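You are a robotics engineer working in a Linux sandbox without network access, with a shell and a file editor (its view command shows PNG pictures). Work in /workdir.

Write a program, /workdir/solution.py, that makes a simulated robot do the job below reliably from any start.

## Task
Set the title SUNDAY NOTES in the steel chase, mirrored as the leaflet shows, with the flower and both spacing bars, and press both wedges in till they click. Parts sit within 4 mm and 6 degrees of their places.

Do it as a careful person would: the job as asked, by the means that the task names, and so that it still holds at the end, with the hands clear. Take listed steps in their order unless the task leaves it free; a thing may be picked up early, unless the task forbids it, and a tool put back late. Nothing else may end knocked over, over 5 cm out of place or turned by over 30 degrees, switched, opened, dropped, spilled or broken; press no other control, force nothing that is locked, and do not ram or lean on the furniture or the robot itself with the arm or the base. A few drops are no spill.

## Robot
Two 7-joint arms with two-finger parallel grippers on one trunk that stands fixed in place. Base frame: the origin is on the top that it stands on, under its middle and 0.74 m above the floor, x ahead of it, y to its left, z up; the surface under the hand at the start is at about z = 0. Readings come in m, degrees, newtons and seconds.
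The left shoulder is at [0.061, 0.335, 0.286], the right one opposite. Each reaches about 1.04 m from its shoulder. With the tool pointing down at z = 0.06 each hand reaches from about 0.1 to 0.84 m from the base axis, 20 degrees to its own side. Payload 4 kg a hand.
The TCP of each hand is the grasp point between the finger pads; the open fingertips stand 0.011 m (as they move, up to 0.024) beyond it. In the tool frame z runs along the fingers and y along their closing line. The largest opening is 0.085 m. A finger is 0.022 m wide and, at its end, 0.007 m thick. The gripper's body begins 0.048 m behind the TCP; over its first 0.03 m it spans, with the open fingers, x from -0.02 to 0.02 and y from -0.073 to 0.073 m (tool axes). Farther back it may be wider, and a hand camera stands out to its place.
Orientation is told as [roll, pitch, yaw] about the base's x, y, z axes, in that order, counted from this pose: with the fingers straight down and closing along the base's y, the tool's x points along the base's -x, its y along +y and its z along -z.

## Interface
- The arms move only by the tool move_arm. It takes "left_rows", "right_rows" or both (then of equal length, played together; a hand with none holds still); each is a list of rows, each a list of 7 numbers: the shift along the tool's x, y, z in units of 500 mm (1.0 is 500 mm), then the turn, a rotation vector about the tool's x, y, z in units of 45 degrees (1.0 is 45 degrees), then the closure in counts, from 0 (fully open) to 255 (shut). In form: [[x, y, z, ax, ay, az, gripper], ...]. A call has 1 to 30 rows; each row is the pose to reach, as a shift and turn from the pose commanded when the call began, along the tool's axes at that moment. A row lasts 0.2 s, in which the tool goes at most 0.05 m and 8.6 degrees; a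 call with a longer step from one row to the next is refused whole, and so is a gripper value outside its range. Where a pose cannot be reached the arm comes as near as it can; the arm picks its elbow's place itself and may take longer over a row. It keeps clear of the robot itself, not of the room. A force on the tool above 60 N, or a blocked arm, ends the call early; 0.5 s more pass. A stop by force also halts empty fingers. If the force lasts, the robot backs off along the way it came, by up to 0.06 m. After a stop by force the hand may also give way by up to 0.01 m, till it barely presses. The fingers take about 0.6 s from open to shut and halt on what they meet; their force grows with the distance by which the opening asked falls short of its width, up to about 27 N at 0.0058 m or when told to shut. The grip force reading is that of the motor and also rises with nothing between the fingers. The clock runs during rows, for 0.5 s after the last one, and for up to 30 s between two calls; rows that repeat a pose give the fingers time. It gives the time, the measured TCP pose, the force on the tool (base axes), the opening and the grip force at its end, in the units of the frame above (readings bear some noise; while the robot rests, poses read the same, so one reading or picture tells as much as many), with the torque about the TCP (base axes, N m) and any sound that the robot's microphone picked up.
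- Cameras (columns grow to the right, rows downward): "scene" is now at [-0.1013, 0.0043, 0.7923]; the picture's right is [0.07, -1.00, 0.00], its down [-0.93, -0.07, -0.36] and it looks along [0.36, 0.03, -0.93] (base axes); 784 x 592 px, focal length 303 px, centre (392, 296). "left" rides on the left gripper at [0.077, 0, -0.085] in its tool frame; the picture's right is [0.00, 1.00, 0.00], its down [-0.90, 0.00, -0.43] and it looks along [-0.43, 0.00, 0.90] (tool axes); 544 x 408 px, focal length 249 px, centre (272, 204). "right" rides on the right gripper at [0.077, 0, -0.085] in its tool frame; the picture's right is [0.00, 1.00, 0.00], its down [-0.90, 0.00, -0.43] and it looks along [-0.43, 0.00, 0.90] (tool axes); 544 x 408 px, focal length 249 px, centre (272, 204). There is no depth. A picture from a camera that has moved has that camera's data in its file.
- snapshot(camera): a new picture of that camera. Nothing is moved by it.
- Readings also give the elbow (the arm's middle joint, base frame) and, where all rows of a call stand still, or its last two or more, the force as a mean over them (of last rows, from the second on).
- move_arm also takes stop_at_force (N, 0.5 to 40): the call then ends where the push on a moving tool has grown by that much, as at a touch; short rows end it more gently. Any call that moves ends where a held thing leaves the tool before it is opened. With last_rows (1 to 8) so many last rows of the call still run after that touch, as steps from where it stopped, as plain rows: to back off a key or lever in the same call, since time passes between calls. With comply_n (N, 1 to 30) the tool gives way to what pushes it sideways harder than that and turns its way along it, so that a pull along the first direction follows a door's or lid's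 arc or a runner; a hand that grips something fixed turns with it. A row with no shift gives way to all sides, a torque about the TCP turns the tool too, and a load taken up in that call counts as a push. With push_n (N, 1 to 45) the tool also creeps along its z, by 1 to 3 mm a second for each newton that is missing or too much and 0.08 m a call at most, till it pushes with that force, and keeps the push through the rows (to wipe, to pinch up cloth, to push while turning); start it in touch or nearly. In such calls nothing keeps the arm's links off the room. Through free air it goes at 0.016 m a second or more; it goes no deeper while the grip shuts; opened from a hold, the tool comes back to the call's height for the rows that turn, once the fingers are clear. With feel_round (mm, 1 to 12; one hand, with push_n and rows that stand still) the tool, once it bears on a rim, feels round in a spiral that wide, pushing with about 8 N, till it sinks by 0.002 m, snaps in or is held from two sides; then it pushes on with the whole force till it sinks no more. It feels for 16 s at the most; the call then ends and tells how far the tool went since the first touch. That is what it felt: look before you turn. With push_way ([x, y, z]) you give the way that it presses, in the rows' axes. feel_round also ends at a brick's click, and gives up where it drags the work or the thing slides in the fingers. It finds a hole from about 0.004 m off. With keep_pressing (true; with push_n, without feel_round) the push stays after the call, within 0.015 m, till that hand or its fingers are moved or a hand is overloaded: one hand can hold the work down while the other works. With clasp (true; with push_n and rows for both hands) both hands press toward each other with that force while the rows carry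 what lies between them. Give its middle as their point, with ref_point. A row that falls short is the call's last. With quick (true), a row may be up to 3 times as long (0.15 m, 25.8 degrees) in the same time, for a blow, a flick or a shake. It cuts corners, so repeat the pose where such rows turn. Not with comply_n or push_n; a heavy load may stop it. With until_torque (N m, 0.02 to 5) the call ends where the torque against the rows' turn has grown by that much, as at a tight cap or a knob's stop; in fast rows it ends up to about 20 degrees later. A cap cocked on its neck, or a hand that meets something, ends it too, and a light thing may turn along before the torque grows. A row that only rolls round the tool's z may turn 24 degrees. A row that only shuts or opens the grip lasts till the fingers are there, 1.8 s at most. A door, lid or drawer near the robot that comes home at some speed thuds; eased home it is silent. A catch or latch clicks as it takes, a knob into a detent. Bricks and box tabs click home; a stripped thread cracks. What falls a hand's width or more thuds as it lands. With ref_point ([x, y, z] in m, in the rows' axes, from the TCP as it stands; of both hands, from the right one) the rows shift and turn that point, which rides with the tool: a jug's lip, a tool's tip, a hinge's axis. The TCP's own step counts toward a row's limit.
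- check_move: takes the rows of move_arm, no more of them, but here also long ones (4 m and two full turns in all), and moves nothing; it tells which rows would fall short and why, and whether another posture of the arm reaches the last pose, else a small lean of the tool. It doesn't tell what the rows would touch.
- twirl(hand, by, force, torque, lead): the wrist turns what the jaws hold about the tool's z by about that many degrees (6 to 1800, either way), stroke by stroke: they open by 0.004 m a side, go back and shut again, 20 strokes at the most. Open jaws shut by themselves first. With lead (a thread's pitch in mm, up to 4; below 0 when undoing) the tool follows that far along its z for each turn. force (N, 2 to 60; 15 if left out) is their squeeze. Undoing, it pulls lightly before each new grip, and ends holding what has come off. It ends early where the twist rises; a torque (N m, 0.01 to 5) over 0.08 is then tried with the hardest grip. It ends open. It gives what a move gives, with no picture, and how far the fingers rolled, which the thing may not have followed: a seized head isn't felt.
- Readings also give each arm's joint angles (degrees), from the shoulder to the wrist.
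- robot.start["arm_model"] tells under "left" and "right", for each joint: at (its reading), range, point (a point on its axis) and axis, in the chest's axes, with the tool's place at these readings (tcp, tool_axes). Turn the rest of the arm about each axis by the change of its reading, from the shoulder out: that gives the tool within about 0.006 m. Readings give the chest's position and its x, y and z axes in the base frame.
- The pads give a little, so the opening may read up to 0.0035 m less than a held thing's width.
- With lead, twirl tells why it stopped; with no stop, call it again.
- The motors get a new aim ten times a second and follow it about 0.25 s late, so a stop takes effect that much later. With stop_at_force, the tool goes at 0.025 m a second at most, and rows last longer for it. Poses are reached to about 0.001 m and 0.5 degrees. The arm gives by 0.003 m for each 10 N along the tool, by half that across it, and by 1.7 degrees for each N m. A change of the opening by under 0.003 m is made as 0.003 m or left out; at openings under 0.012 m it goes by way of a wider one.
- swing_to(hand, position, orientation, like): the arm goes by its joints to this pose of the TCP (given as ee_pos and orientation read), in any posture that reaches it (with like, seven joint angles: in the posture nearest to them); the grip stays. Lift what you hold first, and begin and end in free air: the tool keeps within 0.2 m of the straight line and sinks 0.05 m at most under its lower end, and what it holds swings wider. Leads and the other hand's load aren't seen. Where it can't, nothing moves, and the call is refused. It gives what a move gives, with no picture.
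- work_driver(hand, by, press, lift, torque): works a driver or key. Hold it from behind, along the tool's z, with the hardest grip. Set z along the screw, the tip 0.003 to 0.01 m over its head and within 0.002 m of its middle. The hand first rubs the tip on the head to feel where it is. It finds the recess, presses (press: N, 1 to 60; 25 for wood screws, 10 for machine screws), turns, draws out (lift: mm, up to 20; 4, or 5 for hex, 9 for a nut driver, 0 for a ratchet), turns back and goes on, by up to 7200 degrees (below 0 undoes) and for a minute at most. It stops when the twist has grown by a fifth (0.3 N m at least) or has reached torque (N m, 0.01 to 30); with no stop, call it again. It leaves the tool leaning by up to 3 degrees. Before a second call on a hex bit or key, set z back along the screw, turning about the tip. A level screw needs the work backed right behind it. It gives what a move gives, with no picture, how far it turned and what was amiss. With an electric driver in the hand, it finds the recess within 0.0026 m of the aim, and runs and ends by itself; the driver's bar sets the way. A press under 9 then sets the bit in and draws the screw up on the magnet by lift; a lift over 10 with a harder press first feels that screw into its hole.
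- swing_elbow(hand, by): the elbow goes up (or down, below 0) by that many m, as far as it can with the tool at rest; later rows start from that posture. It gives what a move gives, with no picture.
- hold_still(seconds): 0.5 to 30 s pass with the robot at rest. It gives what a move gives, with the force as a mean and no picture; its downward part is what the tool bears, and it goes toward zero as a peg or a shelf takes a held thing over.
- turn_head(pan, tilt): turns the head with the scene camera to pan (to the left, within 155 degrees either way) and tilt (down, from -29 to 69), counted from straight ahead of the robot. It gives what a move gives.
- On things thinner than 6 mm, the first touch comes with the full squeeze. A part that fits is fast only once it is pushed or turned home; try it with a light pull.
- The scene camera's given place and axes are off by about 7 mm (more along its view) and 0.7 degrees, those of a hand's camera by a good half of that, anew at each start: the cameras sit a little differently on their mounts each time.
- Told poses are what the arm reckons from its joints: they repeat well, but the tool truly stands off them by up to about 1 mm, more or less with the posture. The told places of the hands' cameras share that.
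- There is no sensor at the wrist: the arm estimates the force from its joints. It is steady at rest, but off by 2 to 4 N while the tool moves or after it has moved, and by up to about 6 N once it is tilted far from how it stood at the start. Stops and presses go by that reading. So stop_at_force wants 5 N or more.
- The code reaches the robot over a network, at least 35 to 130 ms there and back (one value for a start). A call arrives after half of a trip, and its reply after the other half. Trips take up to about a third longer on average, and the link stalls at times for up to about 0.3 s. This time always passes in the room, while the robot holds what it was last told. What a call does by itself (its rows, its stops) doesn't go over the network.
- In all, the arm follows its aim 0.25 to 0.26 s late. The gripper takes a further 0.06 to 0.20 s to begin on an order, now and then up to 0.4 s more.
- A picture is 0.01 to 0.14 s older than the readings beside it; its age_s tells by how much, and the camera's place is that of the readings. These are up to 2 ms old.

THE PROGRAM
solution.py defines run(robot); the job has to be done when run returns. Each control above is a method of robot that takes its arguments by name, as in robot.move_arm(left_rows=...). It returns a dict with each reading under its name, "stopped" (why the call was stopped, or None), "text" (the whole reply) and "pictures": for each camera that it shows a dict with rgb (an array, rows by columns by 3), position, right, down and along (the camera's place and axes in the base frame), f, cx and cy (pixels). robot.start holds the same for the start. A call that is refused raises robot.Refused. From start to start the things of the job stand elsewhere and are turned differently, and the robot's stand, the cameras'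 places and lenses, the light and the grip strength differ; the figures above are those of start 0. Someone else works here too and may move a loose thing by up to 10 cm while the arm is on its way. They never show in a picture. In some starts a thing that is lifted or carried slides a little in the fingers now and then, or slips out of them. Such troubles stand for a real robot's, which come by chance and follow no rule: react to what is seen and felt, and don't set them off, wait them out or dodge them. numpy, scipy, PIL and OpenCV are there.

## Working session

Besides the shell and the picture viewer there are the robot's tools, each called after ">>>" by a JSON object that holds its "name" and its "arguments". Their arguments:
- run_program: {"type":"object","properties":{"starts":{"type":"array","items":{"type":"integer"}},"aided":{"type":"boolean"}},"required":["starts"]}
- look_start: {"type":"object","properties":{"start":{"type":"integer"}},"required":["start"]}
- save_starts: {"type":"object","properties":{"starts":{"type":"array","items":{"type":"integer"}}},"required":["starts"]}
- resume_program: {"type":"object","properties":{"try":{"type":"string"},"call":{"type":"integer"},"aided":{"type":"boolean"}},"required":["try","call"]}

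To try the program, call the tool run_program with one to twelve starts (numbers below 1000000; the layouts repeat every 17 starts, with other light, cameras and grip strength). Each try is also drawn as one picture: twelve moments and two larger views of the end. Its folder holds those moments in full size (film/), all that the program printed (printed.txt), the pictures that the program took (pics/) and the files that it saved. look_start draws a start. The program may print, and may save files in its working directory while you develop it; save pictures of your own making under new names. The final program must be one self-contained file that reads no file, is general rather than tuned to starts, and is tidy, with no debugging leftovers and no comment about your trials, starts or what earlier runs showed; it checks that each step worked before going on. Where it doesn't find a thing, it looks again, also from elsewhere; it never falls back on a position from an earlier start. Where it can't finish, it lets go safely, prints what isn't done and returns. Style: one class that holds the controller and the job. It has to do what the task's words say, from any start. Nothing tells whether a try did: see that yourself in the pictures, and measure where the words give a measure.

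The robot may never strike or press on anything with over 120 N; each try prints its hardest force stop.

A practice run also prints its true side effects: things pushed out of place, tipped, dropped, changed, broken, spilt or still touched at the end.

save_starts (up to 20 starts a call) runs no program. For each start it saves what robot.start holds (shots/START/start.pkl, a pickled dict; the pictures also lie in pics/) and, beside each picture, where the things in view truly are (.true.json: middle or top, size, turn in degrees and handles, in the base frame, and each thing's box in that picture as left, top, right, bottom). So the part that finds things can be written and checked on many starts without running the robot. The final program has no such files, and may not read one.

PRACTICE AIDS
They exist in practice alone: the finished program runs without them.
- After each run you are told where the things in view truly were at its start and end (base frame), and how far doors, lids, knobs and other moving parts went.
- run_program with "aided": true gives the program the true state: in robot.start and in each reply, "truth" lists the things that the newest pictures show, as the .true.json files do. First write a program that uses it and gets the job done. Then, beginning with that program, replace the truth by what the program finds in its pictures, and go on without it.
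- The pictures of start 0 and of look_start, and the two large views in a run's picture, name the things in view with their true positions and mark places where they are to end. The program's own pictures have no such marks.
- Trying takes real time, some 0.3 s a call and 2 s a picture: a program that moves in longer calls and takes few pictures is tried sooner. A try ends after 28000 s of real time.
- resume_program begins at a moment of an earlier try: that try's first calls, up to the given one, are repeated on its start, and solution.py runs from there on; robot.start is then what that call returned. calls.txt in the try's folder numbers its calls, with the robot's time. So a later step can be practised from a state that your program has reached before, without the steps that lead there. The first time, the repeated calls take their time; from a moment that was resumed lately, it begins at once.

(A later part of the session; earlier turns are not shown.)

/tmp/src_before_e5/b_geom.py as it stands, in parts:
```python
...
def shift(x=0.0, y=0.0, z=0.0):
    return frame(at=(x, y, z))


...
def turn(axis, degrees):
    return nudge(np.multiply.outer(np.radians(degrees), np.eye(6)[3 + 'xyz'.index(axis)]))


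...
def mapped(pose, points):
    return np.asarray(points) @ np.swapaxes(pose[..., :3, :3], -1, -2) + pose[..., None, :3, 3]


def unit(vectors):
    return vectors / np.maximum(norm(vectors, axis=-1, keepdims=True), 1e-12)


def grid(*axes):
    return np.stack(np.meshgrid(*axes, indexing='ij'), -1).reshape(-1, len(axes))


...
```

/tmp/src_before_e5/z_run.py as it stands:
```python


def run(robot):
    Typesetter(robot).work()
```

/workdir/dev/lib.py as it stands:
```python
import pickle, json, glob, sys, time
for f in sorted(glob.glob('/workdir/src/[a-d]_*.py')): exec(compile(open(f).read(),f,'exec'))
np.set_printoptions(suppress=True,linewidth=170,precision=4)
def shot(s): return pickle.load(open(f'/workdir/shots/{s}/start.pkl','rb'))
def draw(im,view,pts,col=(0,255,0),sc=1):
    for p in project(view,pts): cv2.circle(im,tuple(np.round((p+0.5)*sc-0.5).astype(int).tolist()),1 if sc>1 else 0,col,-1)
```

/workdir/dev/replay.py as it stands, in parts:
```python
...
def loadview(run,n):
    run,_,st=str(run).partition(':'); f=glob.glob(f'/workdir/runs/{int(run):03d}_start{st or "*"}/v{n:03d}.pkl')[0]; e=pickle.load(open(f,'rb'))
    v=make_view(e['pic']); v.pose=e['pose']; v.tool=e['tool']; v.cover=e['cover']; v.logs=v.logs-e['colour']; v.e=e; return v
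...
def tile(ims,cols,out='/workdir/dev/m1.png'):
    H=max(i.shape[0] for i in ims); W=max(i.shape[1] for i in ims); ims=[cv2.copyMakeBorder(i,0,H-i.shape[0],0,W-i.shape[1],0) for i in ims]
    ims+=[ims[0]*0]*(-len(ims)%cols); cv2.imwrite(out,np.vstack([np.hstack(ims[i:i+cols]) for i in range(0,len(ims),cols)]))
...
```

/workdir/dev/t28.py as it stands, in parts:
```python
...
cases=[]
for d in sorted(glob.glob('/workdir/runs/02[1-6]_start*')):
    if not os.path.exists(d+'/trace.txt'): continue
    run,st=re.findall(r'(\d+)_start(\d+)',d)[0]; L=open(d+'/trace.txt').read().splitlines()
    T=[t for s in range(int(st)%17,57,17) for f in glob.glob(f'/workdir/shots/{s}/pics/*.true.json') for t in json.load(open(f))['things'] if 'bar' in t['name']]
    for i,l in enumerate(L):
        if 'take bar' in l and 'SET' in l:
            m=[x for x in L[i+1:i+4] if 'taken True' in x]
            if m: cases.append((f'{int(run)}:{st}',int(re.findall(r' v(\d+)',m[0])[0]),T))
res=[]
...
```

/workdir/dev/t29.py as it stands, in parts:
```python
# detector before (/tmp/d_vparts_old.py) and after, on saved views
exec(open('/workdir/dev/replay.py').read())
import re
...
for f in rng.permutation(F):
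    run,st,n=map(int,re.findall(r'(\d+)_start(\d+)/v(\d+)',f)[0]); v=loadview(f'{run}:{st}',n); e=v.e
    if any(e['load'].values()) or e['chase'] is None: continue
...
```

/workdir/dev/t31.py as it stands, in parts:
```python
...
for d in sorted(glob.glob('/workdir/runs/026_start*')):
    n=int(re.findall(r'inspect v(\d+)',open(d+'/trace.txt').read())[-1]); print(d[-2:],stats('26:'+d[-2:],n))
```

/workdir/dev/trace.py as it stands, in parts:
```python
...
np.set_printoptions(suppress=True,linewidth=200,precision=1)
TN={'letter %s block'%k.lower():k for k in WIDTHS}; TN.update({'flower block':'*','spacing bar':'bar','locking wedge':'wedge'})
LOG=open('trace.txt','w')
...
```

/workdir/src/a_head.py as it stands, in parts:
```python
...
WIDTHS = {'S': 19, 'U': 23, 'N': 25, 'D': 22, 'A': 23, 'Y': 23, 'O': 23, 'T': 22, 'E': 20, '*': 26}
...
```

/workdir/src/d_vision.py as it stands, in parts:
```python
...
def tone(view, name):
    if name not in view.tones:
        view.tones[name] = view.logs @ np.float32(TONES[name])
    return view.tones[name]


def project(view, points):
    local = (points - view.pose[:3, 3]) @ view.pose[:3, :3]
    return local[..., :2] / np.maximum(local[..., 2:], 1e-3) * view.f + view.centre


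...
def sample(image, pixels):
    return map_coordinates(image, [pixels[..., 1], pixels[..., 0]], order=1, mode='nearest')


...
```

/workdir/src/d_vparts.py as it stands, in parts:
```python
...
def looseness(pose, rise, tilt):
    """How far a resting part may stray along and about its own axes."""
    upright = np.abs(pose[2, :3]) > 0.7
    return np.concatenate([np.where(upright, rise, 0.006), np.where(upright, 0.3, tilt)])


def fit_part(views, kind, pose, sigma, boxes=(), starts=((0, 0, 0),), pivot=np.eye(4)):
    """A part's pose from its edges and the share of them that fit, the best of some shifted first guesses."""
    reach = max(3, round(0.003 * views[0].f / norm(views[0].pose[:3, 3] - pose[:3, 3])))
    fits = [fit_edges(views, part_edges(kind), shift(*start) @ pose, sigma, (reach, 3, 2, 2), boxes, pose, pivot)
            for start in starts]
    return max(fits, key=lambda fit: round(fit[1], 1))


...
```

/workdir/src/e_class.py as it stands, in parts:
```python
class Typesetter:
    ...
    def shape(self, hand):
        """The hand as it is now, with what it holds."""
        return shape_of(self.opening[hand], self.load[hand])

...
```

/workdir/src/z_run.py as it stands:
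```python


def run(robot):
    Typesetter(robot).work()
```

View /workdir/dev/m1.png

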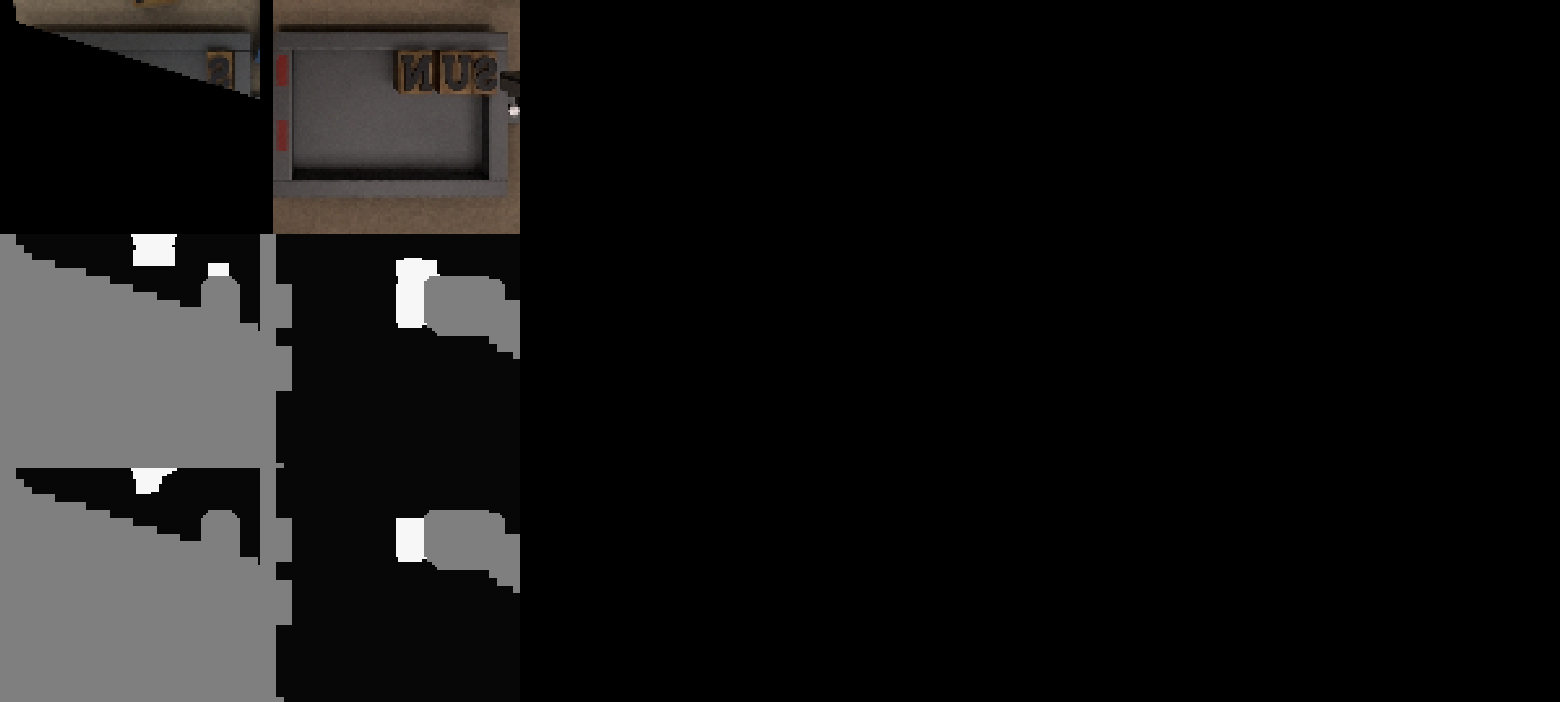

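```bash
cd /workdir && cat src/a_headglyphs.py | cut -c1-130 | head -40; cat > dev/t32.py <<'EOF'
# mean look of S, O, flower and N in their true frames
exec(open('/workdir/dev/replay.py').read())
import re, os
TN={'letter %s block'%k.lower():k for k in WIDTHS}; TN['flower block']='*'
D={k:[] for k in 'SO*N'}
for d in sorted(glob.glob('/workdir/runs/02[1-6]_start*')):
    if not os.path.exists(d+'/trace.txt'): continue
    run,st=re.findall(r'(\d+)_start(\d+)',d)[0]; L=open(d+'/trace.txt').read().splitlines()
    T=[t for s in range(int(st)%17,57,17) for f in glob.glob(f'/workdir/shots/{s}/pics/*.true.json') for t in json.load(open(f))['things'] if t['name'] in TN]
    for i,l in enumerate(L):
        m=re.search(r'take ([SO*N]) ',l)
        if not m: continue
        k=m[1]; m=[x for x in L[i+1:i+4] if 'taken True' in x]
        if not m: continue
        n=int(re.findall(r' v(\d+)',m[0])[0]); at=np.array(re.findall(r'\[(.*?)\]',m[0])[0].split(),float)/1e3
        t=min((t for t in T if TN[t['name']]==k),key=lambda t:norm(t['centre']-at),default=None)
        if t is None or norm(t['centre']-at)>0.006 or t['tilt']>3: continue
        vs=[loadview(f'{int(run)}:{st}',j) for j in (n-1,n)]; pose=shift(*at)@turn('z',t['yaw'])
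        for v in vs:
            p,share=fit_part([v],k,pose,looseness(pose,0.001,0.01))
            if share<0.6: continue
            pts=grid(np.arange(-15,15.01,.1),np.arange(-18,18.01,.1),[11.5]).reshape(301,361,3)/1e3
            im=sample(tone(v,'red' if k=='*' else 'dark'),project(v,mapped(p,pts))); c=im[70:-70,40:-40]
            D[k].append(dict(im=np.float32((im-c.mean())/c.std()),eye=(inv(p)@v.pose)[:3,3],run=f'{int(run)}:{st}',n=n,pose=p,near=v is vs[1]))
pickle.dump(D,open('/tmp/sym.pkl','wb'))
ims=[]
for k,E in D.items():
    M=np.mean([e['im'] for e in E if e['near']],0); print(k,len(E),np.mean([unit(e['eye']) for e in E if e['near']],0))
    ims.append(np.vstack([np.uint8(np.clip(127-g*np.rot90(x),0,255)) for x,g in ((M,60),(M-M[::-1,::-1],120))])[...,None].repeat(3,2))
tile(ims,4)
EOF
python dev/t32.py
```

```text
# Outlines of the raised signs as seen from above, in tenths of a millimetre; holes follow after a slash.
OUTLINES = {
    'S': '4,132 -18,130 -45,117 -68,87 -79,86 -79,77 -79,38 -74,35 -29,35 -26,62 -9,76 11,75 21,64 24,52 16,38 -45,14 '
         '-60,-2 -70,-19 -76,-42 -75,-73 -63,-102 -44,-120 -24,-129 -4,-132 18,-130 45,-117 68,-87 79,-86 79,-77 '
         '79,-38 74,-35 29,-35 26,-62 9,-76 -11,-75 -21,-64 -24,-52 -16,-38 45,-14 60,2 70,19 76,42 75,73 63,102 '
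         '44,120 24,129',
    'U': '-97,132 -101,126 -101,83 -83,80 -83,-35 -77,-66 -66,-91 -48,-114 -21,-130 12,-132 36,-123 59,-104 76,-69 '
         '83,-35 83,80 101,83 101,129 92,132 18,131 14,128 15,86 17,81 32,81 35,74 35,-40 27,-63 12,-73 -5,-76 -26,-66 '
         '-35,-40 -35,74 -32,81 -17,81 -15,86 -14,128 -18,131',
    'N': '109,130 68,131 43,130 -38,-23 -44,11 -44,80 -25,83 -25,126 -30,131 -108,131 -108,83 -93,79 -91,74 -91,-131 '
         '-44,-131 21,-9 39,20 43,14 43,-78 26,-82 26,-131 108,-131 108,-84 91,-81 91,79 109,83',
    'D': '-27,124 -60,98 -76,74 -90,43 -96,-11 -83,-63 -62,-95 -41,-114 -19,-127 8,-132 90,-132 94,-128 94,-90 92,-82 '
         '81,-81 77,-77 76,15 77,79 94,83 94,128 90,132 7,132 / 12,80 23,78 29,69 29,-70 19,-82 -14,-71 -26,-60 '
         '-37,-40 -45,-8 -42,23 -30,57 -15,70',
    'A': '-28,131 -35,108 -84,-73 -88,-80 -101,-83 -102,-127 -98,-131 -19,-131 -20,-81 -39,-79 -32,-50 -29,-47 31,-47 '
         '39,-79 20,-81 19,-131 98,-131 102,-127 101,-83 88,-80 84,-73 30,126 27,131 / -3,53 6,48 14,25 17,0 -18,-1 '
         '-13,28',
    'Y': '-103,131 -103,83 -84,80 -25,-21 -25,-80 -49,-81 -49,-131 49,-131 49,-81 25,-80 25,-21 84,79 103,82 103,131 '
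         '10,132 6,126 4,86 21,74 3,34 -3,33 -22,74 -4,86 -6,126 -10,132',
    'O': '-12,131 -30,126 -53,114 -81,82 -98,35 -101,-19 -90,-63 -70,-95 -50,-115 -30,-126 -12,-131 12,-131 30,-126 '
         '53,-114 81,-82 98,-35 101,19 90,63 70,95 50,115 30,126 12,131 / -3,77 14,74 31,63 46,39 53,10 51,-25 38,-53 '
         '22,-70 3,-77 -14,-74 -31,-63 -46,-39 -53,-10 -51,25 -38,53 -22,70',
    'T': '-99,131 -97,49 -48,49 -47,80 -31,80 -26,75 -24,-81 -47,-83 -47,-132 47,-132 47,-83 24,-81 26,75 31,80 47,80 '
         '48,49 97,49 99,131',
    'E': '-85,132 -87,38 -38,38 -35,75 -33,77 5,79 14,74 14,28 -28,26 -28,-20 -25,-26 14,-27 14,-72 7,-79 -33,-77 '
         '-35,-75 -38,-38 -87,-38 -85,-132 84,-132 86,-126 86,-80 64,-78 64,78 85,80 87,132',
    '*': '-56,102 -66,94 -72,78 -65,36 -95,28 -110,18 -117,4 -114,-13 -98,-27 -65,-37 -72,-78 -66,-94 -56,-102 '
         '-42,-105 -26,-98 0,-74 26,-98 42,-105 56,-102 66,-94 72,-78 65,-36 95,-28 110,-18 117,-4 114,13 98,27 65,37 '
         '72,78 66,94 56,102 42,105 26,98 0,74 -26,98 -42,105',
}
S 142 [0.1513 0.0229 0.8579]
O 66 [ 0.2028 -0.0079  0.8721]
* 58 [ 0.06   -0.006   0.8444]
N 138 [-0.0133  0.002   0.8815]
```

View /workdir/dev/m1.png

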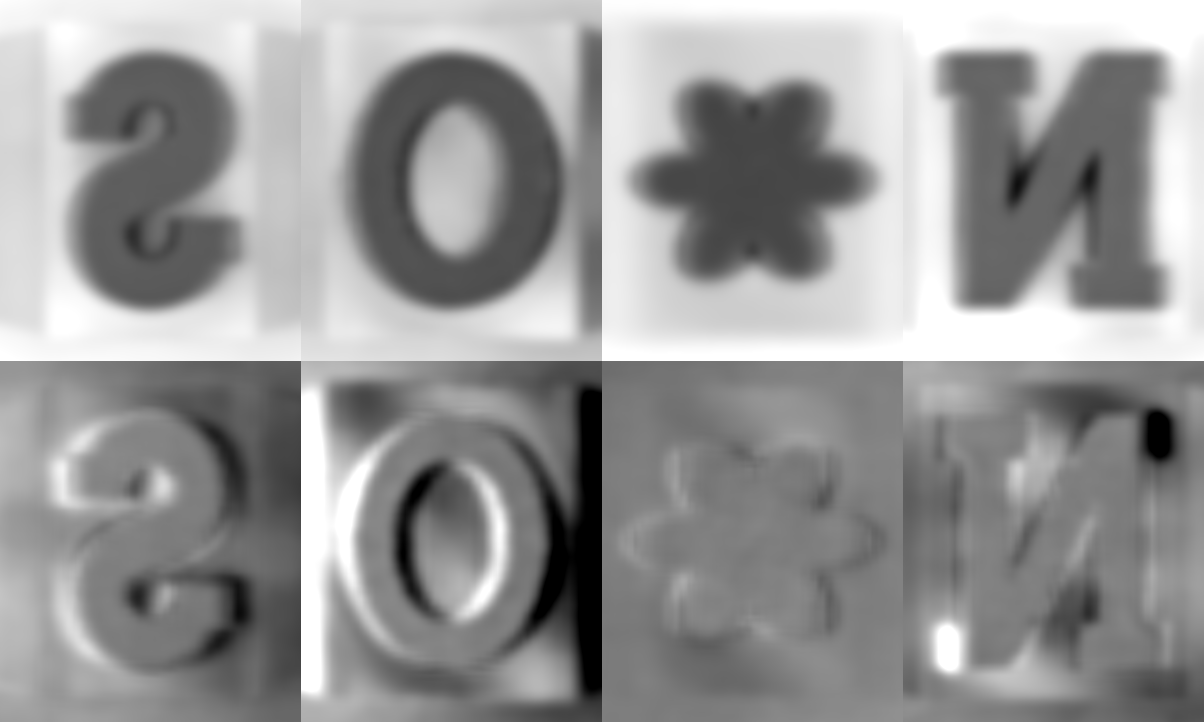

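```bash
cd /workdir && cat > dev/t33.py <<'EOF'
exec(open('/workdir/dev/replay.py').read())
D=pickle.load(open('/tmp/sym.pkl','rb')); ims=[]
for k in 'SO*N':
    E=D[k]; I=np.array([e['im'][::2,::2] for e in E]); A=(I-I[:,::-1,::-1])/2; h=int(WIDTHS[k]*2.5)-3; mask=np.zeros(I.shape[1:]); mask[75-h:76+h,90-72:91+72]=1
    def feats(e):
        u=e['eye']/e['eye'][2]; x,y=u[:2]; return [1,x,y,x*np.hypot(x,y),y*np.hypot(x,y),x*e['near'],y*e['near']]
    X=np.array([feats(e) for e in E]); Y=(A*mask).reshape(len(E),-1); runs=np.array([int(e['run'].split(':')[1])%17 for e in E]); sc=np.zeros(len(E))
    for r in set(runs):
        W=np.linalg.lstsq(X[runs!=r],Y[runs!=r],rcond=None)[0]; R=Y[runs!=r]-X[runs!=r]@W; U=np.linalg.svd(R,full_matrices=False)[2][:20]
        w=W[0]-U.T@(U@W[0]); sc[runs==r]=(Y[runs==r]-X[runs==r][:,1:]@W[1:])@w/(w@w)
    nr=np.array([e['near'] for e in E]); print(k,'near',(sc[nr]>0).mean().round(2),sc[nr].mean().round(2),sc[nr].std().round(2),'far',(sc[~nr]>0).mean().round(2),sc[~nr].mean().round(2),sc[~nr].std().round(2))
    W=np.linalg.lstsq(X,Y,rcond=None)[0]; ims.append(cv2.resize(np.uint8(np.clip(127-240*np.rot90(W[0].reshape(mask.shape)),0,255)),None,fx=2,fy=2)[...,None].repeat(3,2))
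tile(ims,4)
EOF
python dev/t33.py; python -c "
import json
d=json.load(open('/workdir/shots/0/pics/000_scene.true.json')); print({k:v for k,v in d.items() if k!='things'}); print([t for t in d['things'] if ' s ' in t['name']])"
```

```text
S near 0.97 0.88 0.47 far 0.99 0.96 0.3
O near 0.94 0.77 0.39 far 1.0 1.03 0.28
* near 1.0 0.9 0.2 far 1.0 1.0 0.14
N near 0.97 0.88 0.34 far 0.99 0.96 0.25
{'time_s': 0.0}
[{'name': 'letter s block', 'centre': [0.333, -0.353, 0.009], 'size': [0.019, 0.032, 0.023], 'yaw': 76.0, 'tilt': 90, 'foot_top_z': [0.0, 0.019], 'box': [525, 254, 537, 268]}, {'name': 'letter s block', 'centre': [0.331, 0.351, 0.017], 'size': [0.019, 0.032, 0.023], 'yaw': -56.0, 'tilt': 0, 'foot_top_z': [0.005, 0.028], 'box': [285, 235, 297, 249]}]
```

View /workdir/dev/m1.png

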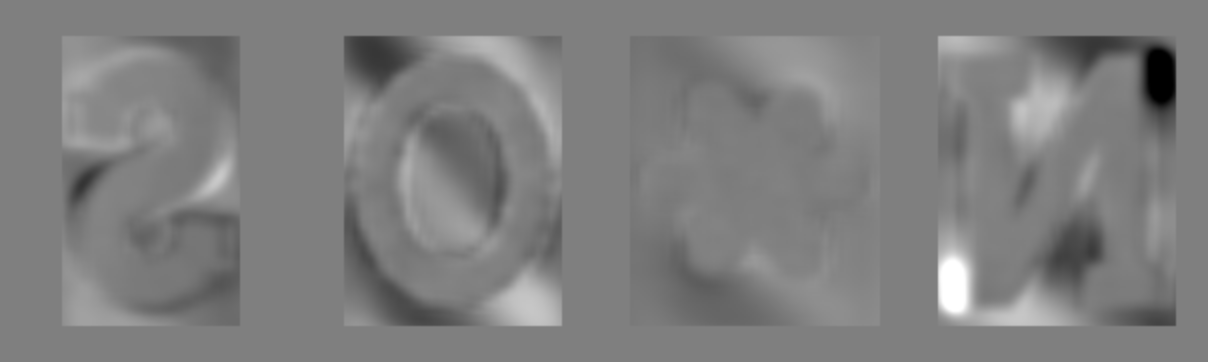

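```bash
cd /workdir && ls && wc -l src/* && cat dev/build.py && ls tries | tail -5
```

```text
dev
pics
runs
shots
solution.py
src
start0
    64 src/a_head.py
    31 src/a_headglyphs.py
   211 src/b_geom.py
   156 src/c_plan.py
   206 src/d_vision.py
   341 src/d_vparts.py
   281 src/e_class.py
   184 src/f_see.py
   228 src/g_hands.py
   292 src/h_job.py
     4 src/z_run.py
  1998 total
import sys, glob
# build.py [dev tail files...]: final build without arguments
s=''.join(open(f).read() for f in sorted(glob.glob('/workdir/src/[a-y]_*.py')))
if len(sys.argv)>1:
    for f in sys.argv[1:]: s+='\n\n'+open(f).read()
else: s+=open('/workdir/src/z_run.py').read()
compile(s,'solution.py','exec')
open('/workdir/solution.py','w').write(s); print(len(s.splitlines()),'lines')ls: cannot access 'tries': No such file or directory
```

```bash
cd /workdir && cat src/a_head.py src/b_geom.py src/c_plan.py && cut -c1-150 src/a_headglyphs.py | head -30
```

```text
"""Sets SUNDAY NOTES in the chase, step by step as the leaflet shows, and locks it with both wedges.

Lengths are in metres, angles in degrees, poses are 4 x 4 matrices in the base frame. The chase's own frame lies on
the table under its middle: x points away from the red marks, y towards the leaflet. A part that sits in its place has
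the same axes as the chase.
"""
from functools import cache, partial
from itertools import chain, islice, product
from types import SimpleNamespace as Record

import cv2
import numpy as np
from numpy.linalg import inv, norm
from scipy.ndimage import map_coordinates
from scipy.spatial.transform import Rotation

HANDS = ('left', 'right')

# The robot.
UPPER_ARM, FOREARM, WRIST_LENGTH, FINGER_LINK, FULL_OPENING = 0.4208, 0.3143, 0.3095, 0.0572, 0.0853
FINGER_WIDTH = 0.022
LIMIT_MARGIN = (8, 4, 8, 6, 8, 3, 9)
FINGERS_DOWN = np.diag([-1.0, 1.0, -1.0, 1.0])
CAMERA_MOUNT = np.array([[0, -0.90279, -0.43009, 0.077], [1, 0, 0, 0], [0, -0.43009, 0.90279, -0.085], [0, 0, 0, 1]])
# Edges of one half of the open gripper that its camera sees (tool frame).
GRIPPER_EDGES = 1e-3 * np.array([
    [(10.79, 42.61, 7.94), (10.79, 48.49, 8.05)], [(-6.43, 42.5, 10), (6.73, 42.5, 10.04)],
    [(-10.03, 42.5, -19.43), (-9.97, 42.5, 6.2)], [(7.89, 55.67, -10.02), (7.98, 55.69, -22.21)],
    [(11.29, 8.19, -49.4), (11.35, 14.27, -49.43)], [(10.89, 0.62, -51.12), (10.91, 6.58, -49.53)],
    [(14.13, 26, -53.46), (13.63, 31.92, -46.5)], [(8.08, 61.25, -32.36), (8.07, 65.98, -34.09)],
    [(12.05, 74.48, -39.44), (13.47, 72.44, -45.9)]])

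# The chase, and the table that it is screwed to (chase frame).
POCKET, OUTSIDE, RIM, FLOOR = (0.0771, 0.05075), (0.0907, 0.0644), 0.016, 0.004
RED_MARKS = (((-0.0883, 0.0225), (-0.0801, 0.0467)), ((-0.0883, -0.0279), (-0.0801, -0.0037)))
TABLE = ((-0.72, -0.37), (0.73, 0.475))
LEAFLET_WIDTH, LEAFLET_LENGTH, LEAFLET_LEAN = 0.422, 0.308, 27

# Colours: mixes of the logarithms of red, green and blue, each relative to the table's colour.
TONES = {'light': (0.3, 0.5, 0.2), 'dark': (-0.3, -0.5, -0.2), 'red': (1, -1, 0), 'wood': (1, 0, -1),
         'blue': (-1, 0, 1), 'navy': (-1.15, -0.25, 0.9), 'paper': (-1.5, 0.5, 2)}

# The parts; '*' is the flower.
ROWS = ('SUNDAY', 'NOTES*')
NAMES = {'*': 'flower', 'bar': 'spacing bar'}
REVERSIBLE = ('S', 'O', '*', 'bar', 'wedge', 'block')
WIDTHS = {'S': 19, 'U': 23, 'N': 25, 'D': 22, 'A': 23, 'Y': 23, 'O': 23, 'T': 22, 'E': 20, '*': 26}
HALF_SIZES = {kind: 0.0005 * np.array(size) for kind, size in
              [*((kind, (width, 32, 23)) for kind, width in WIDTHS.items()),
               ('block', (22.5, 32, 23)), ('bar', (153, 18, 14)), ('wedge', (18, 30, 34)), ('chase', (220, 170, 16))]}
RELIEF, CHAMFER = 0.0022, (0.003, 0.003, 0.008)

RESTING_SIDES = {'block': (('y', 90), ('x', 90), ('x', 180)), 'bar': (('x', 0), ('x', 90)),
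                 'wedge': (('y', 90), ('x', 90), ('x', 0), ('x', 180))}

# Parts are sought on a chart of the table; they are told apart from so many pixels a metre on.
CHART_CELL, CHART_HEIGHT, LEAST_SCALE, CLOSE_LOOK, ALL_ROUND = 0.002, 0.018, 700, 1050, 10000
LEAST_AREA, FLOWER_AREA = {'block': 2.5e-4, 'wedge': 4e-4, 'bar': 5e-4}, 5.2e-4

BOARD, LOWEST_TIPS, BAR_GRIP = 0.005, 0.0062, 0.007
CARRY_HEIGHT, TIPPING = 0.046, 48
VIAS = ((0, 0, 0), (0, -0.13, 0), (-0.16, -0.04, 0), (0.18, -0.04, 0), (0.11, -0.12, 0), (-0.14, 0.05, 0))
MOST_STEPS, MOST_MISHAPS = 150, 20
PARKED = np.array([0, 5, 0, 62, 0, 110, 0])


# ---------------------------------------------------------------- geometry

def frame(rot=np.eye(3), at=(0.0, 0.0, 0.0)):
    """Poses as 4 x 4 matrices; both arguments may be stacks."""
    pose = np.zeros(np.broadcast_shapes(np.shape(rot)[:-2], np.shape(at)[:-1]) + (4, 4))
    pose[..., :3, :3], pose[..., :3, 3], pose[..., 3, 3] = rot, at, 1.0
    return pose


def shift(x=0.0, y=0.0, z=0.0):
    return frame(at=(x, y, z))


def nudge(step):
    """The pose given by a shift and a rotation vector."""
    rot = Rotation.from_rotvec(step[..., 3:].reshape(-1, 3)).as_matrix()
    return frame(rot.reshape(step.shape[:-1] + (3, 3)), step[..., :3])


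def turn(axis, degrees):
    return nudge(np.multiply.outer(np.radians(degrees), np.eye(6)[3 + 'xyz'.index(axis)]))


def offset(start, end):
    """Shift and rotation vector from one pose to another, in the axes of the first."""
    step = inv(start) @ end
    vector = Rotation.from_matrix(step[..., :3, :3].reshape(-1, 3, 3)).as_rotvec()
    return np.concatenate([step[..., :3, 3], vector.reshape(step.shape[:-2] + (3,))], -1)


def apart(first, second):
    """Distance (m) and angle (degrees) between two poses."""
    step = offset(first, second)
    return norm(step[..., :3], axis=-1), np.degrees(norm(step[..., 3:], axis=-1))


def near(first, second, distance, angle):
    return bool(np.all(np.less(apart(first, second), (distance, angle))))


def yaw_of(pose):
    return np.degrees(np.arctan2(pose[1, 0], pose[0, 0]))


def mapped(pose, points):
    return np.asarray(points) @ np.swapaxes(pose[..., :3, :3], -1, -2) + pose[..., None, :3, 3]


def unit(vectors):
    return vectors / np.maximum(norm(vectors, axis=-1, keepdims=True), 1e-12)


def grid(*axes):
    return np.stack(np.meshgrid(*axes, indexing='ij'), -1).reshape(-1, len(axes))


def between(start, end, count):
    """`count` even steps from one pose to another (stacks of poses give stacks of steps)."""
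    shares = np.arange(1, count + 1)[:, None] / count
    return start[..., None, :, :] @ nudge(offset(start, end)[..., None, :] * shares)


def rod(start, end, radius):
    """A rod as a rounded box: (pose, half sizes, rounding)."""
    start, end = np.asarray(start), np.asarray(end)
    rot = Rotation.align_vectors([end - start], [(0, 0, 1)])[0].as_matrix()
    return frame(rot, (start + end) / 2), (0.0, 0.0, norm(end - start) / 2), radius


def gap(centres, radii, boxes):
    """Least distance between each set of spheres and a list of rounded boxes."""
    least = np.full(centres.shape[:-1], np.inf)
    for pose, half, rounding in boxes:
        beyond = np.abs((centres - pose[:3, 3]) @ pose[:3, :3]) - half
        distance = norm(np.maximum(beyond, 0), axis=-1) + np.minimum(beyond.max(-1), 0)
        least = np.minimum(least, distance - rounding)
    return (least - radii).min(-1)


# ---------------------------------------------------------------- arm and gripper

def arm_model(start, hand):
    told = start['arm_model'][hand]
    chest = frame(Rotation.from_matrix(np.transpose(start['chest axes'])).as_matrix(), start['chest position'])
    axes = unit(np.array(told['axis'])) @ chest[:3, :3].T
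    tool = frame(Rotation.from_matrix(np.transpose(told['tool_axes'])).as_matrix(), told['tcp'])
    limits = np.array(told['range']) + np.outer(LIMIT_MARGIN, (1, -1))
    return Record(at=np.array(told['at']), points=mapped(chest, told['point']), axes=axes, tool=chest @ tool,
                  cross=np.cross(np.eye(3), axes[:, None]), limits=limits, side=1 if hand == 'right' else -1)


def forward(arm, joints):
    """Tool poses and the joints' points and axes for (stacks of) joint angles."""
    angle = np.radians(joints - arm.at)[..., None, None]
    spin = np.eye(3) + np.sin(angle) * arm.cross + (1 - np.cos(angle)) * (arm.cross @ arm.cross)
    links = frame(spin, arm.points - (spin @ arm.points[..., None])[..., 0])
    for joint in range(1, 7):
        links[..., joint, :, :] = links[..., joint - 1, :, :] @ links[..., joint, :, :]
    points = (links[..., :3, :3] @ arm.points[..., None])[..., 0] + links[..., :3, 3]
    return links[..., 6, :, :] @ arm.tool, points, (links[..., :3, :3] @ arm.axes[..., None])[..., 0]


def track(arm, joints, paths):
    """Joint angles along tool paths, moving the joints least as the robot does, and which paths succeed."""
    joints = np.broadcast_to(joints, (len(paths), 7))
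    low, high = np.minimum(arm.limits[:, 0], joints - 1), np.maximum(arm.limits[:, 1], joints + 1)
    course, fine = [], np.ones(len(paths), bool)
    for goal in np.swapaxes(paths, 0, 1):
        for _ in range(3):
            tool, points, axes = forward(arm, joints)
            swing = np.cross(tool[:, :3, :3], goal[:, :3, :3], axis=1).sum(2) / 2
            error = np.concatenate([goal[:, :3, 3] - tool[:, :3, 3], swing], 1)
            jacobian = np.concatenate([np.cross(axes, tool[:, None, :3, 3] - points), axes], 2)
            damped = np.swapaxes(jacobian, 1, 2) @ jacobian + 1e-5 * np.eye(6)
            step = np.degrees(jacobian @ np.linalg.solve(damped, error[..., None]))[..., 0]
            joints = joints + step / np.maximum(1, np.abs(step).max(1, keepdims=True) / 20)
        fine &= (norm(error, axis=1) < 0.003) & ((joints > low) & (joints < high)).all(1)
        course.append(joints)
    return np.stack(course, 1), fine


def zyz(rot):
    """Both sets of z-y-z Euler angles (degrees) of a stack of rotations, along a new last but one axis."""
    angles = np.degrees(np.stack([np.arctan2(rot[..., 1, 2], rot[..., 0, 2]),
                                  np.arccos(np.clip(rot[..., 2, 2], -1, 1)),
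                                  np.arctan2(rot[..., 2, 1], -rot[..., 2, 0])], -1))
    return np.stack([angles, (angles * (1, -1, 1) + (360, 180, 360)) % 360 - 180], -2)


def postures(arm, goal):
    """Approximate joint angles for a tool pose, for several places of the elbow."""
    shoulder = arm.points[1]
    span = goal[:3, 3] - WRIST_LENGTH * goal[:3, 2] - shoulder
    length = norm(span)
    if not abs(UPPER_ARM - FOREARM) < length < UPPER_ARM + FOREARM:
        return np.zeros((0, 7))
    along = span / length
    sideways = unit(np.cross(along, (0, 0, 1)))
    ahead = (UPPER_ARM ** 2 - FOREARM ** 2 + length ** 2) / (2 * length)
    swivel = np.radians(np.arange(-60, 61, 15))[:, None]
    outward = np.cos(swivel) * np.cross(sideways, along) + np.sin(swivel) * sideways
    elbow = ahead * along + np.sqrt(UPPER_ARM ** 2 - ahead ** 2) * outward
    upper, lower = unit(elbow), unit(span - elbow)
    hinge = unit(np.cross(upper, lower))
    first = zyz(np.stack([np.cross(hinge, upper), hinge, upper], -1))
    last = zyz(np.stack([np.cross(hinge, lower), hinge, lower], -2) @ goal[:3, :3] * (-1, -1, 1))
    bend = np.degrees(np.arccos(upper[0] @ lower[0]))
    joints = np.array([[*a, bend, *b] for i in range(len(swivel)) for a in first[i] for b in last[i]])
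    joints[:, ::2] *= arm.side * np.array([1, -1, -1, -1])
    inside = ((joints > arm.limits[:, 0] + 2) & (joints < arm.limits[:, 1] - 2)).all(1)
    return joints[inside & (np.abs(joints[:, 2]) < 120)]


def arm_spheres(arm, joints):
    """Centres and radii of spheres that cover the outer upper arm and the forearm."""
    points = forward(arm, joints)[1][..., (1, 3, 5), :]
    weights = [(1 - t, t, 0) for t in (0.5, 0.67, 0.83)] + [(0, 1 - t, t) for t in np.linspace(0, 1, 6)]
    return np.array(weights) @ points, np.array([0.052] * 3 + [0.062] + [0.052] * 5)


def tip_reach(opening):
    """How far the fingertips stand beyond the TCP; they travel on an arc."""
    return 0.0241 - FINGER_LINK + np.sqrt(FINGER_LINK ** 2 - ((opening - 0.012) / 2) ** 2)


def shape_of(opening, load=None):
    """Spheres (tool frame) that cover fingers, gripper, camera and wrist, and points on what the hand holds."""
    opening = load.width if load else max(opening, 0.012)
    tip, pad = tip_reach(opening), opening / 2
    half = [(x, pad + y, tip, 0) for x in (-0.011, 0, 0.011) for y in (0, 0.007)]
    half += [(x, pad + 0.0065, tip - z, 0.0065) for x in (-0.0055, 0.0055) for z in (0.012, 0.024, 0.036)]
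    half += [(0, pad + 0.018, tip - 0.052, 0.017), (0, 0.053, -0.058, 0.021), (0, 0.02, -0.066, 0.022),
             (-0.038, 0.014, -0.09, 0.018), (-0.038, 0.014, -0.115, 0.018), (0.058, 0.025, -0.155, 0.026),
             (0.08, 0.008, -0.097, 0.024)]
    spheres = half + [(x, -y, z, r) for x, y, z, r in half] + [(0.045, 0, -0.105, 0.022)]
    spheres += [(0, 0, -z, 0.043) for z in (0.1, 0.14, 0.18, 0.22)] + [(0, 0, -0.265, 0.05)]
    spheres += [(*point, 0) for point in corners_of(load.kind, load.pose)] if load else []
    return Record(centres=np.array(spheres)[:, :3], radii=np.array(spheres)[:, 3], loaded=bool(load))


def raised(tools, shape, height=CARRY_HEIGHT):
    """Tool poses, lifted if need be till hand and load are above a height."""
    lowest = (mapped(tools, shape.centres)[..., 2] - shape.radii).min(-1)
    return frame(at=np.multiply.outer(np.maximum(0, height - lowest), (0, 0, 1))) @ tools


def gripper_boxes(tool, opening):
    """What of the gripper may hide things from its camera."""
    tip, pad = tip_reach(max(opening, 0.012)), opening / 2
    boxes = [((0, 0, -0.065), (0.02, 0.075, 0.018))]
    for side in (-1, 1):
        boxes += [((0, side * (pad + 0.0075), tip - 0.019), (0.012, 0.0075, 0.02)),
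                  ((0, side * (pad / 2 + 0.034), (tip - 0.085) / 2), (0.02, 0.036 - pad / 3, (tip + 0.013) / 2))]
    return [(tool @ shift(*middle), half, 0) for middle, half in boxes]


def other(hand):
    return HANDS[hand == 'left']


def effort(first, second):
    """How long the way between postures is, with 1 for a quarter turn of the shoulder."""
    return norm((first - second) * (1, 1, 1, 1, 1, 1, 0.5), axis=-1) / 90


def strain(arm, joints):
    """How awkward postures are: near the joints' ends, or with the arm twisted."""
    room = np.minimum(joints - arm.limits[:, 0], arm.limits[:, 1] - joints).min(-1)
    return np.maximum(0, 1 - room / 20) + (joints[..., 2] / 90) ** 2 + (joints[..., 4] / 120) ** 2


# ---------------------------------------------------------------- places and grasps

def slots():
    """Kind and pose (chase frame) of every part, in the leaflet's order."""
    places, wedges = [], []
    for letters, y in zip(ROWS, (POCKET[1] - 0.016, POCKET[1] - 0.066)):
        x = POCKET[0]
        for kind in letters:
            places.append((kind, shift(x - HALF_SIZES[kind][0], y, FLOOR + HALF_SIZES[kind][2])))
            x -= 2 * HALF_SIZES[kind][0]
        places.append(('bar', shift(0, y - 0.025, FLOOR + HALF_SIZES['bar'][2])))
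        wedges.append(('wedge', shift((x - POCKET[0]) / 2, y, FLOOR + HALF_SIZES['wedge'][2])))
    return places + wedges


SLOTS = slots()
HOVER = shift(z=-0.045)
STANDOFFS = [shift(x, y, -0.085) for x, y in ((-0.015, 0.04), (-0.015, -0.04), (0.02, 0.04), (0.02, -0.04), (0, 0))]
QUARTER_TURNS = frame(np.round(Rotation.create_group('O').as_matrix()))


def corners_of(kind, pose):
    return mapped(pose, grid(np.linspace(-1, 1, 7), (-1, 1), (-1, 1)) * HALF_SIZES[kind])


def grounded(kind, pose, table=0.0):
    """The pose, lifted if it would put a corner of the part into the table."""
    return shift(z=max(0, table - corners_of(kind, pose)[:, 2].min())) @ pose


def distance_to(part, new):
    """How far the middle of a new part lies outside a known one."""
    return gap(new.pose[None, :3, 3], 0, [(part.pose, HALF_SIZES[part.kind], 0)])


def loose(kind, pose):
    """A part that is thought to lie at a pose, but has not been seen well there."""
    return Record(kind=kind, pose=pose, sure=False, quality=0, looks=0, fails=0)


def boxes_of(parts):
    return [(part.pose, HALF_SIZES[part.kind], 0) for part in parts]


def twins(kind, pose):
    """The poses in which a part looks the same."""
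    return [pose, pose @ turn('z', 180)] if kind in REVERSIBLE else [pose]


def face_up(part):
    return part.pose[2, 2] > 0.7


def upright_frames(pose):
    """The four frames in a part that are square to it and whose z axis points up."""
    return QUARTER_TURNS[np.argsort(-(pose @ QUARTER_TURNS)[:, 2, 2])[:4]]


def grasps_on(kind, box, leans, low, limit=0.011, cost=0.0):
    """Grasps that close along the y axis of a frame in a part, with the fingers leaning to point along its x axis.

    The fingers' lowest corner is `low` above the part's bottom, and their tips no farther than `limit` along x.
    """
    half = np.abs(box[:3, :3].T) @ HALF_SIZES[kind]
    for lean in leans:
        dip = FINGER_WIDTH / 2 * np.sin(np.radians(lean))
        tips = box @ shift(min(dip, limit), 0, low - half[2] + abs(dip)) @ turn('y', -lean)
        for spin in (0, 180):
            pose = tips @ turn('z', spin) @ FINGERS_DOWN @ shift(z=-tip_reach(2 * half[1]))
            yield Record(pose=pose, width=2 * half[1], box=box, cost=cost + abs(lean) / 40)


def setting_grasps(kind, slot):
    """Grasps with which the fingers stay clear of the rim and of the neighbours when a part goes into its slot."""
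    grasps = []
    for lean in (0, 10, -10, 20, -20):
        if kind == 'bar':
            grasps += grasps_on(kind, np.eye(4), [lean], BAR_GRIP, 0.00022 * min(lean, 5) - 0.0735, abs(lean) / 40)
        else:
            low = 0.019 if kind == 'wedge' else 0.013 if slot[1, 3] > 0 else 0.0148
            grasps += grasps_on(kind, np.eye(4), [lean], low, HALF_SIZES[kind][0] - FINGER_WIDTH / 2 - 0.001)
    return grasps


def moving_grasps(kind, pose):
    """Grasps for taking a part from where it lies to somewhere better, askew ones included."""
    grasps = []
    for box in upright_frames(pose):
        half = np.abs(box[:3, :3].T) @ HALF_SIZES[kind]
        if half[1] < 0.03:
            deep = max(LOWEST_TIPS, 2 * half[2] - 0.016)
            grasps += grasps_on(kind, box, (0, 15, 30, 45, 60), deep)
            grasps += grasps_on(kind, box, (0, 15), 2 * half[2] - 0.007, cost=0.6)
            if kind == 'bar':
                grasps += grasps_on(kind, box, (0, 20, -20), 2 * half[2] - 0.007, -0.07, 1.5)
            for skew in (12, -12, 24, -24):
                for grasp in grasps_on(kind, box, (45, 60), deep, cost=1 + abs(skew) / 12):
                    grasp.pose = box @ turn('z', skew) @ inv(box) @ grasp.pose
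                    grasps.append(grasp)
    return grasps


def rolling_grasps(kind, pose):
    """Grasps with which a part can be rolled by a quarter turn, towards standing face up."""
    grasps = []
    for box in upright_frames(pose):
        half = np.abs(box[:3, :3].T) @ HALF_SIZES[kind]
        if half[1] < 0.03 and (box[2, 0] < -0.5 or (box[2, 2] < -0.5 and abs(box[1, 1]) > 0.5)):
            for lean in (35, 55):
                limit = half[0] - LOWEST_TIPS - FINGER_WIDTH / 2 * np.cos(np.radians(lean))
                grasps += grasps_on(kind, box, [lean], LOWEST_TIPS, limit)
    return grasps


def tipping_grasps(pose):
    """Grasps on a bar that lies on its side, each with the tool's pose that leans it over one of its lower edges."""
    for box in upright_frames(pose):
        for grasp in grasps_on('bar', box, [0], 0.0125) if abs(box[0, 0]) > 0.5 else ():
            edge = box @ shift(0, *HALF_SIZES['bar'][:0:-1] * (1, -1))
            grasp.tipped = edge @ turn('x', -TIPPING) @ inv(edge) @ grasp.pose
            yield grasp


def dragging_grasps(kind, pose):
    """Places for the shut fingers on top of a part."""
    for box, y in product(upright_frames(pose), (0, 0.005, -0.005)):
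        top = box @ shift(0, y, np.abs(box[:3, 2]) @ HALF_SIZES[kind])
        yield Record(pose=top @ FINGERS_DOWN @ shift(z=-tip_reach(0.012)), top=top, width=0.0, cost=100 * abs(y))


def squared(part_in_tool):
    """How a part lies in the hand once the fingers have centred it and turned it parallel to themselves."""
    across = part_in_tool[:3, np.abs(part_in_tool[1, :3]).argmax()]
    rot = Rotation.align_vectors([(0, np.sign(across[1]), 0)], [across])[0].as_matrix()
    return frame(rot @ part_in_tool[:3, :3], part_in_tool[:3, 3] * (1, 0, 1))


def slanted(x, y, left, right):
    """A bar's pose in its slot's frame, from its shift and the heights of its ends in millimetres."""
    slope = np.degrees(np.arcsin((left - right) / (2000 * HALF_SIZES['bar'][0])))
    return shift(*0.001 * np.array([x, y, (left + right) / 2])) @ turn('y', slope)


def way_in(kind):
    """A part's way into its slot (slot frame).

    A block goes down at some distance, against the far side, and then up to its neighbour without pressing on it,
    since a row with an open side buckles.
    """
    if kind == 'bar':
        return np.array([slanted(-4, -8, 36, 36), slanted(0.8, 0, 6.5, 0)])
    if kind == 'wedge':
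        return frame(at=0.001 * np.array([(-0.2, 0, 30), (-0.2, 0, 24), (-0.2, 0, 1)]))
    return frame(at=0.001 * np.array([(-5, -4, 33), (-5, -4, 20), (-5, -4, 1), (-5, 1.2, 1), (-0.5, 0.3, 0.8)]))

# Outlines of the raised signs as seen from above, in tenths of a millimetre; holes follow after a slash.
OUTLINES = {
    'S': '4,132 -18,130 -45,117 -68,87 -79,86 -79,77 -79,38 -74,35 -29,35 -26,62 -9,76 11,75 21,64 24,52 16,38 -45,14 '
         '-60,-2 -70,-19 -76,-42 -75,-73 -63,-102 -44,-120 -24,-129 -4,-132 18,-130 45,-117 68,-87 79,-86 79,-77 '
         '79,-38 74,-35 29,-35 26,-62 9,-76 -11,-75 -21,-64 -24,-52 -16,-38 45,-14 60,2 70,19 76,42 75,73 63,102 '
         '44,120 24,129',
    'U': '-97,132 -101,126 -101,83 -83,80 -83,-35 -77,-66 -66,-91 -48,-114 -21,-130 12,-132 36,-123 59,-104 76,-69 '
         '83,-35 83,80 101,83 101,129 92,132 18,131 14,128 15,86 17,81 32,81 35,74 35,-40 27,-63 12,-73 -5,-76 -26,-66 '
         '-35,-40 -35,74 -32,81 -17,81 -15,86 -14,128 -18,131',
    'N': '109,130 68,131 43,130 -38,-23 -44,11 -44,80 -25,83 -25,126 -30,131 -108,131 -108,83 -93,79 -91,74 -91,-131 '
         '-44,-131 21,-9 39,20 43,14 43,-78 26,-82 26,-131 108,-131 108,-84 91,-81 91,79 109,83',
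    'D': '-27,124 -60,98 -76,74 -90,43 -96,-11 -83,-63 -62,-95 -41,-114 -19,-127 8,-132 90,-132 94,-128 94,-90 92,-82 '
         '81,-81 77,-77 76,15 77,79 94,83 94,128 90,132 7,132 / 12,80 23,78 29,69 29,-70 19,-82 -14,-71 -26,-60 '
         '-37,-40 -45,-8 -42,23 -30,57 -15,70',
    'A': '-28,131 -35,108 -84,-73 -88,-80 -101,-83 -102,-127 -98,-131 -19,-131 -20,-81 -39,-79 -32,-50 -29,-47 31,-47 '
         '39,-79 20,-81 19,-131 98,-131 102,-127 101,-83 88,-80 84,-73 30,126 27,131 / -3,53 6,48 14,25 17,0 -18,-1 '
         '-13,28',
    'Y': '-103,131 -103,83 -84,80 -25,-21 -25,-80 -49,-81 -49,-131 49,-131 49,-81 25,-80 25,-21 84,79 103,82 103,131 '
         '10,132 6,126 4,86 21,74 3,34 -3,33 -22,74 -4,86 -6,126 -10,132',
    'O': '-12,131 -30,126 -53,114 -81,82 -98,35 -101,-19 -90,-63 -70,-95 -50,-115 -30,-126 -12,-131 12,-131 30,-126 '
         '53,-114 81,-82 98,-35 101,19 90,63 70,95 50,115 30,126 12,131 / -3,77 14,74 31,63 46,39 53,10 51,-25 38,-53 '
         '22,-70 3,-77 -14,-74 -31,-63 -46,-39 -53,-10 -51,25 -38,53 -22,70',
    'T': '-99,131 -97,49 -48,49 -47,80 -31,80 -26,75 -24,-81 -47,-83 -47,-132 47,-132 47,-83 24,-81 26,75 31,80 47,80 '
         '48,49 97,49 99,131',
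    'E': '-85,132 -87,38 -38,38 -35,75 -33,77 5,79 14,74 14,28 -28,26 -28,-20 -25,-26 14,-27 14,-72 7,-79 -33,-77 '
         '-35,-75 -38,-38 -87,-38 -85,-132 84,-132 86,-126 86,-80 64,-78 64,78 85,80 87,132',
    '*': '-56,102 -66,94 -72,78 -65,36 -95,28 -110,18 -117,4 -114,-13 -98,-27 -65,-37 -72,-78 -66,-94 -56,-102 '
         '-42,-105 -26,-98 0,-74 26,-98 42,-105 56,-102 66,-94 72,-78 65,-36 95,-28 110,-18 117,-4 114,13 98,27 65,37 '
         '72,78 66,94 56,102 42,105 26,98 0,74 -26,98 -42,105',
```

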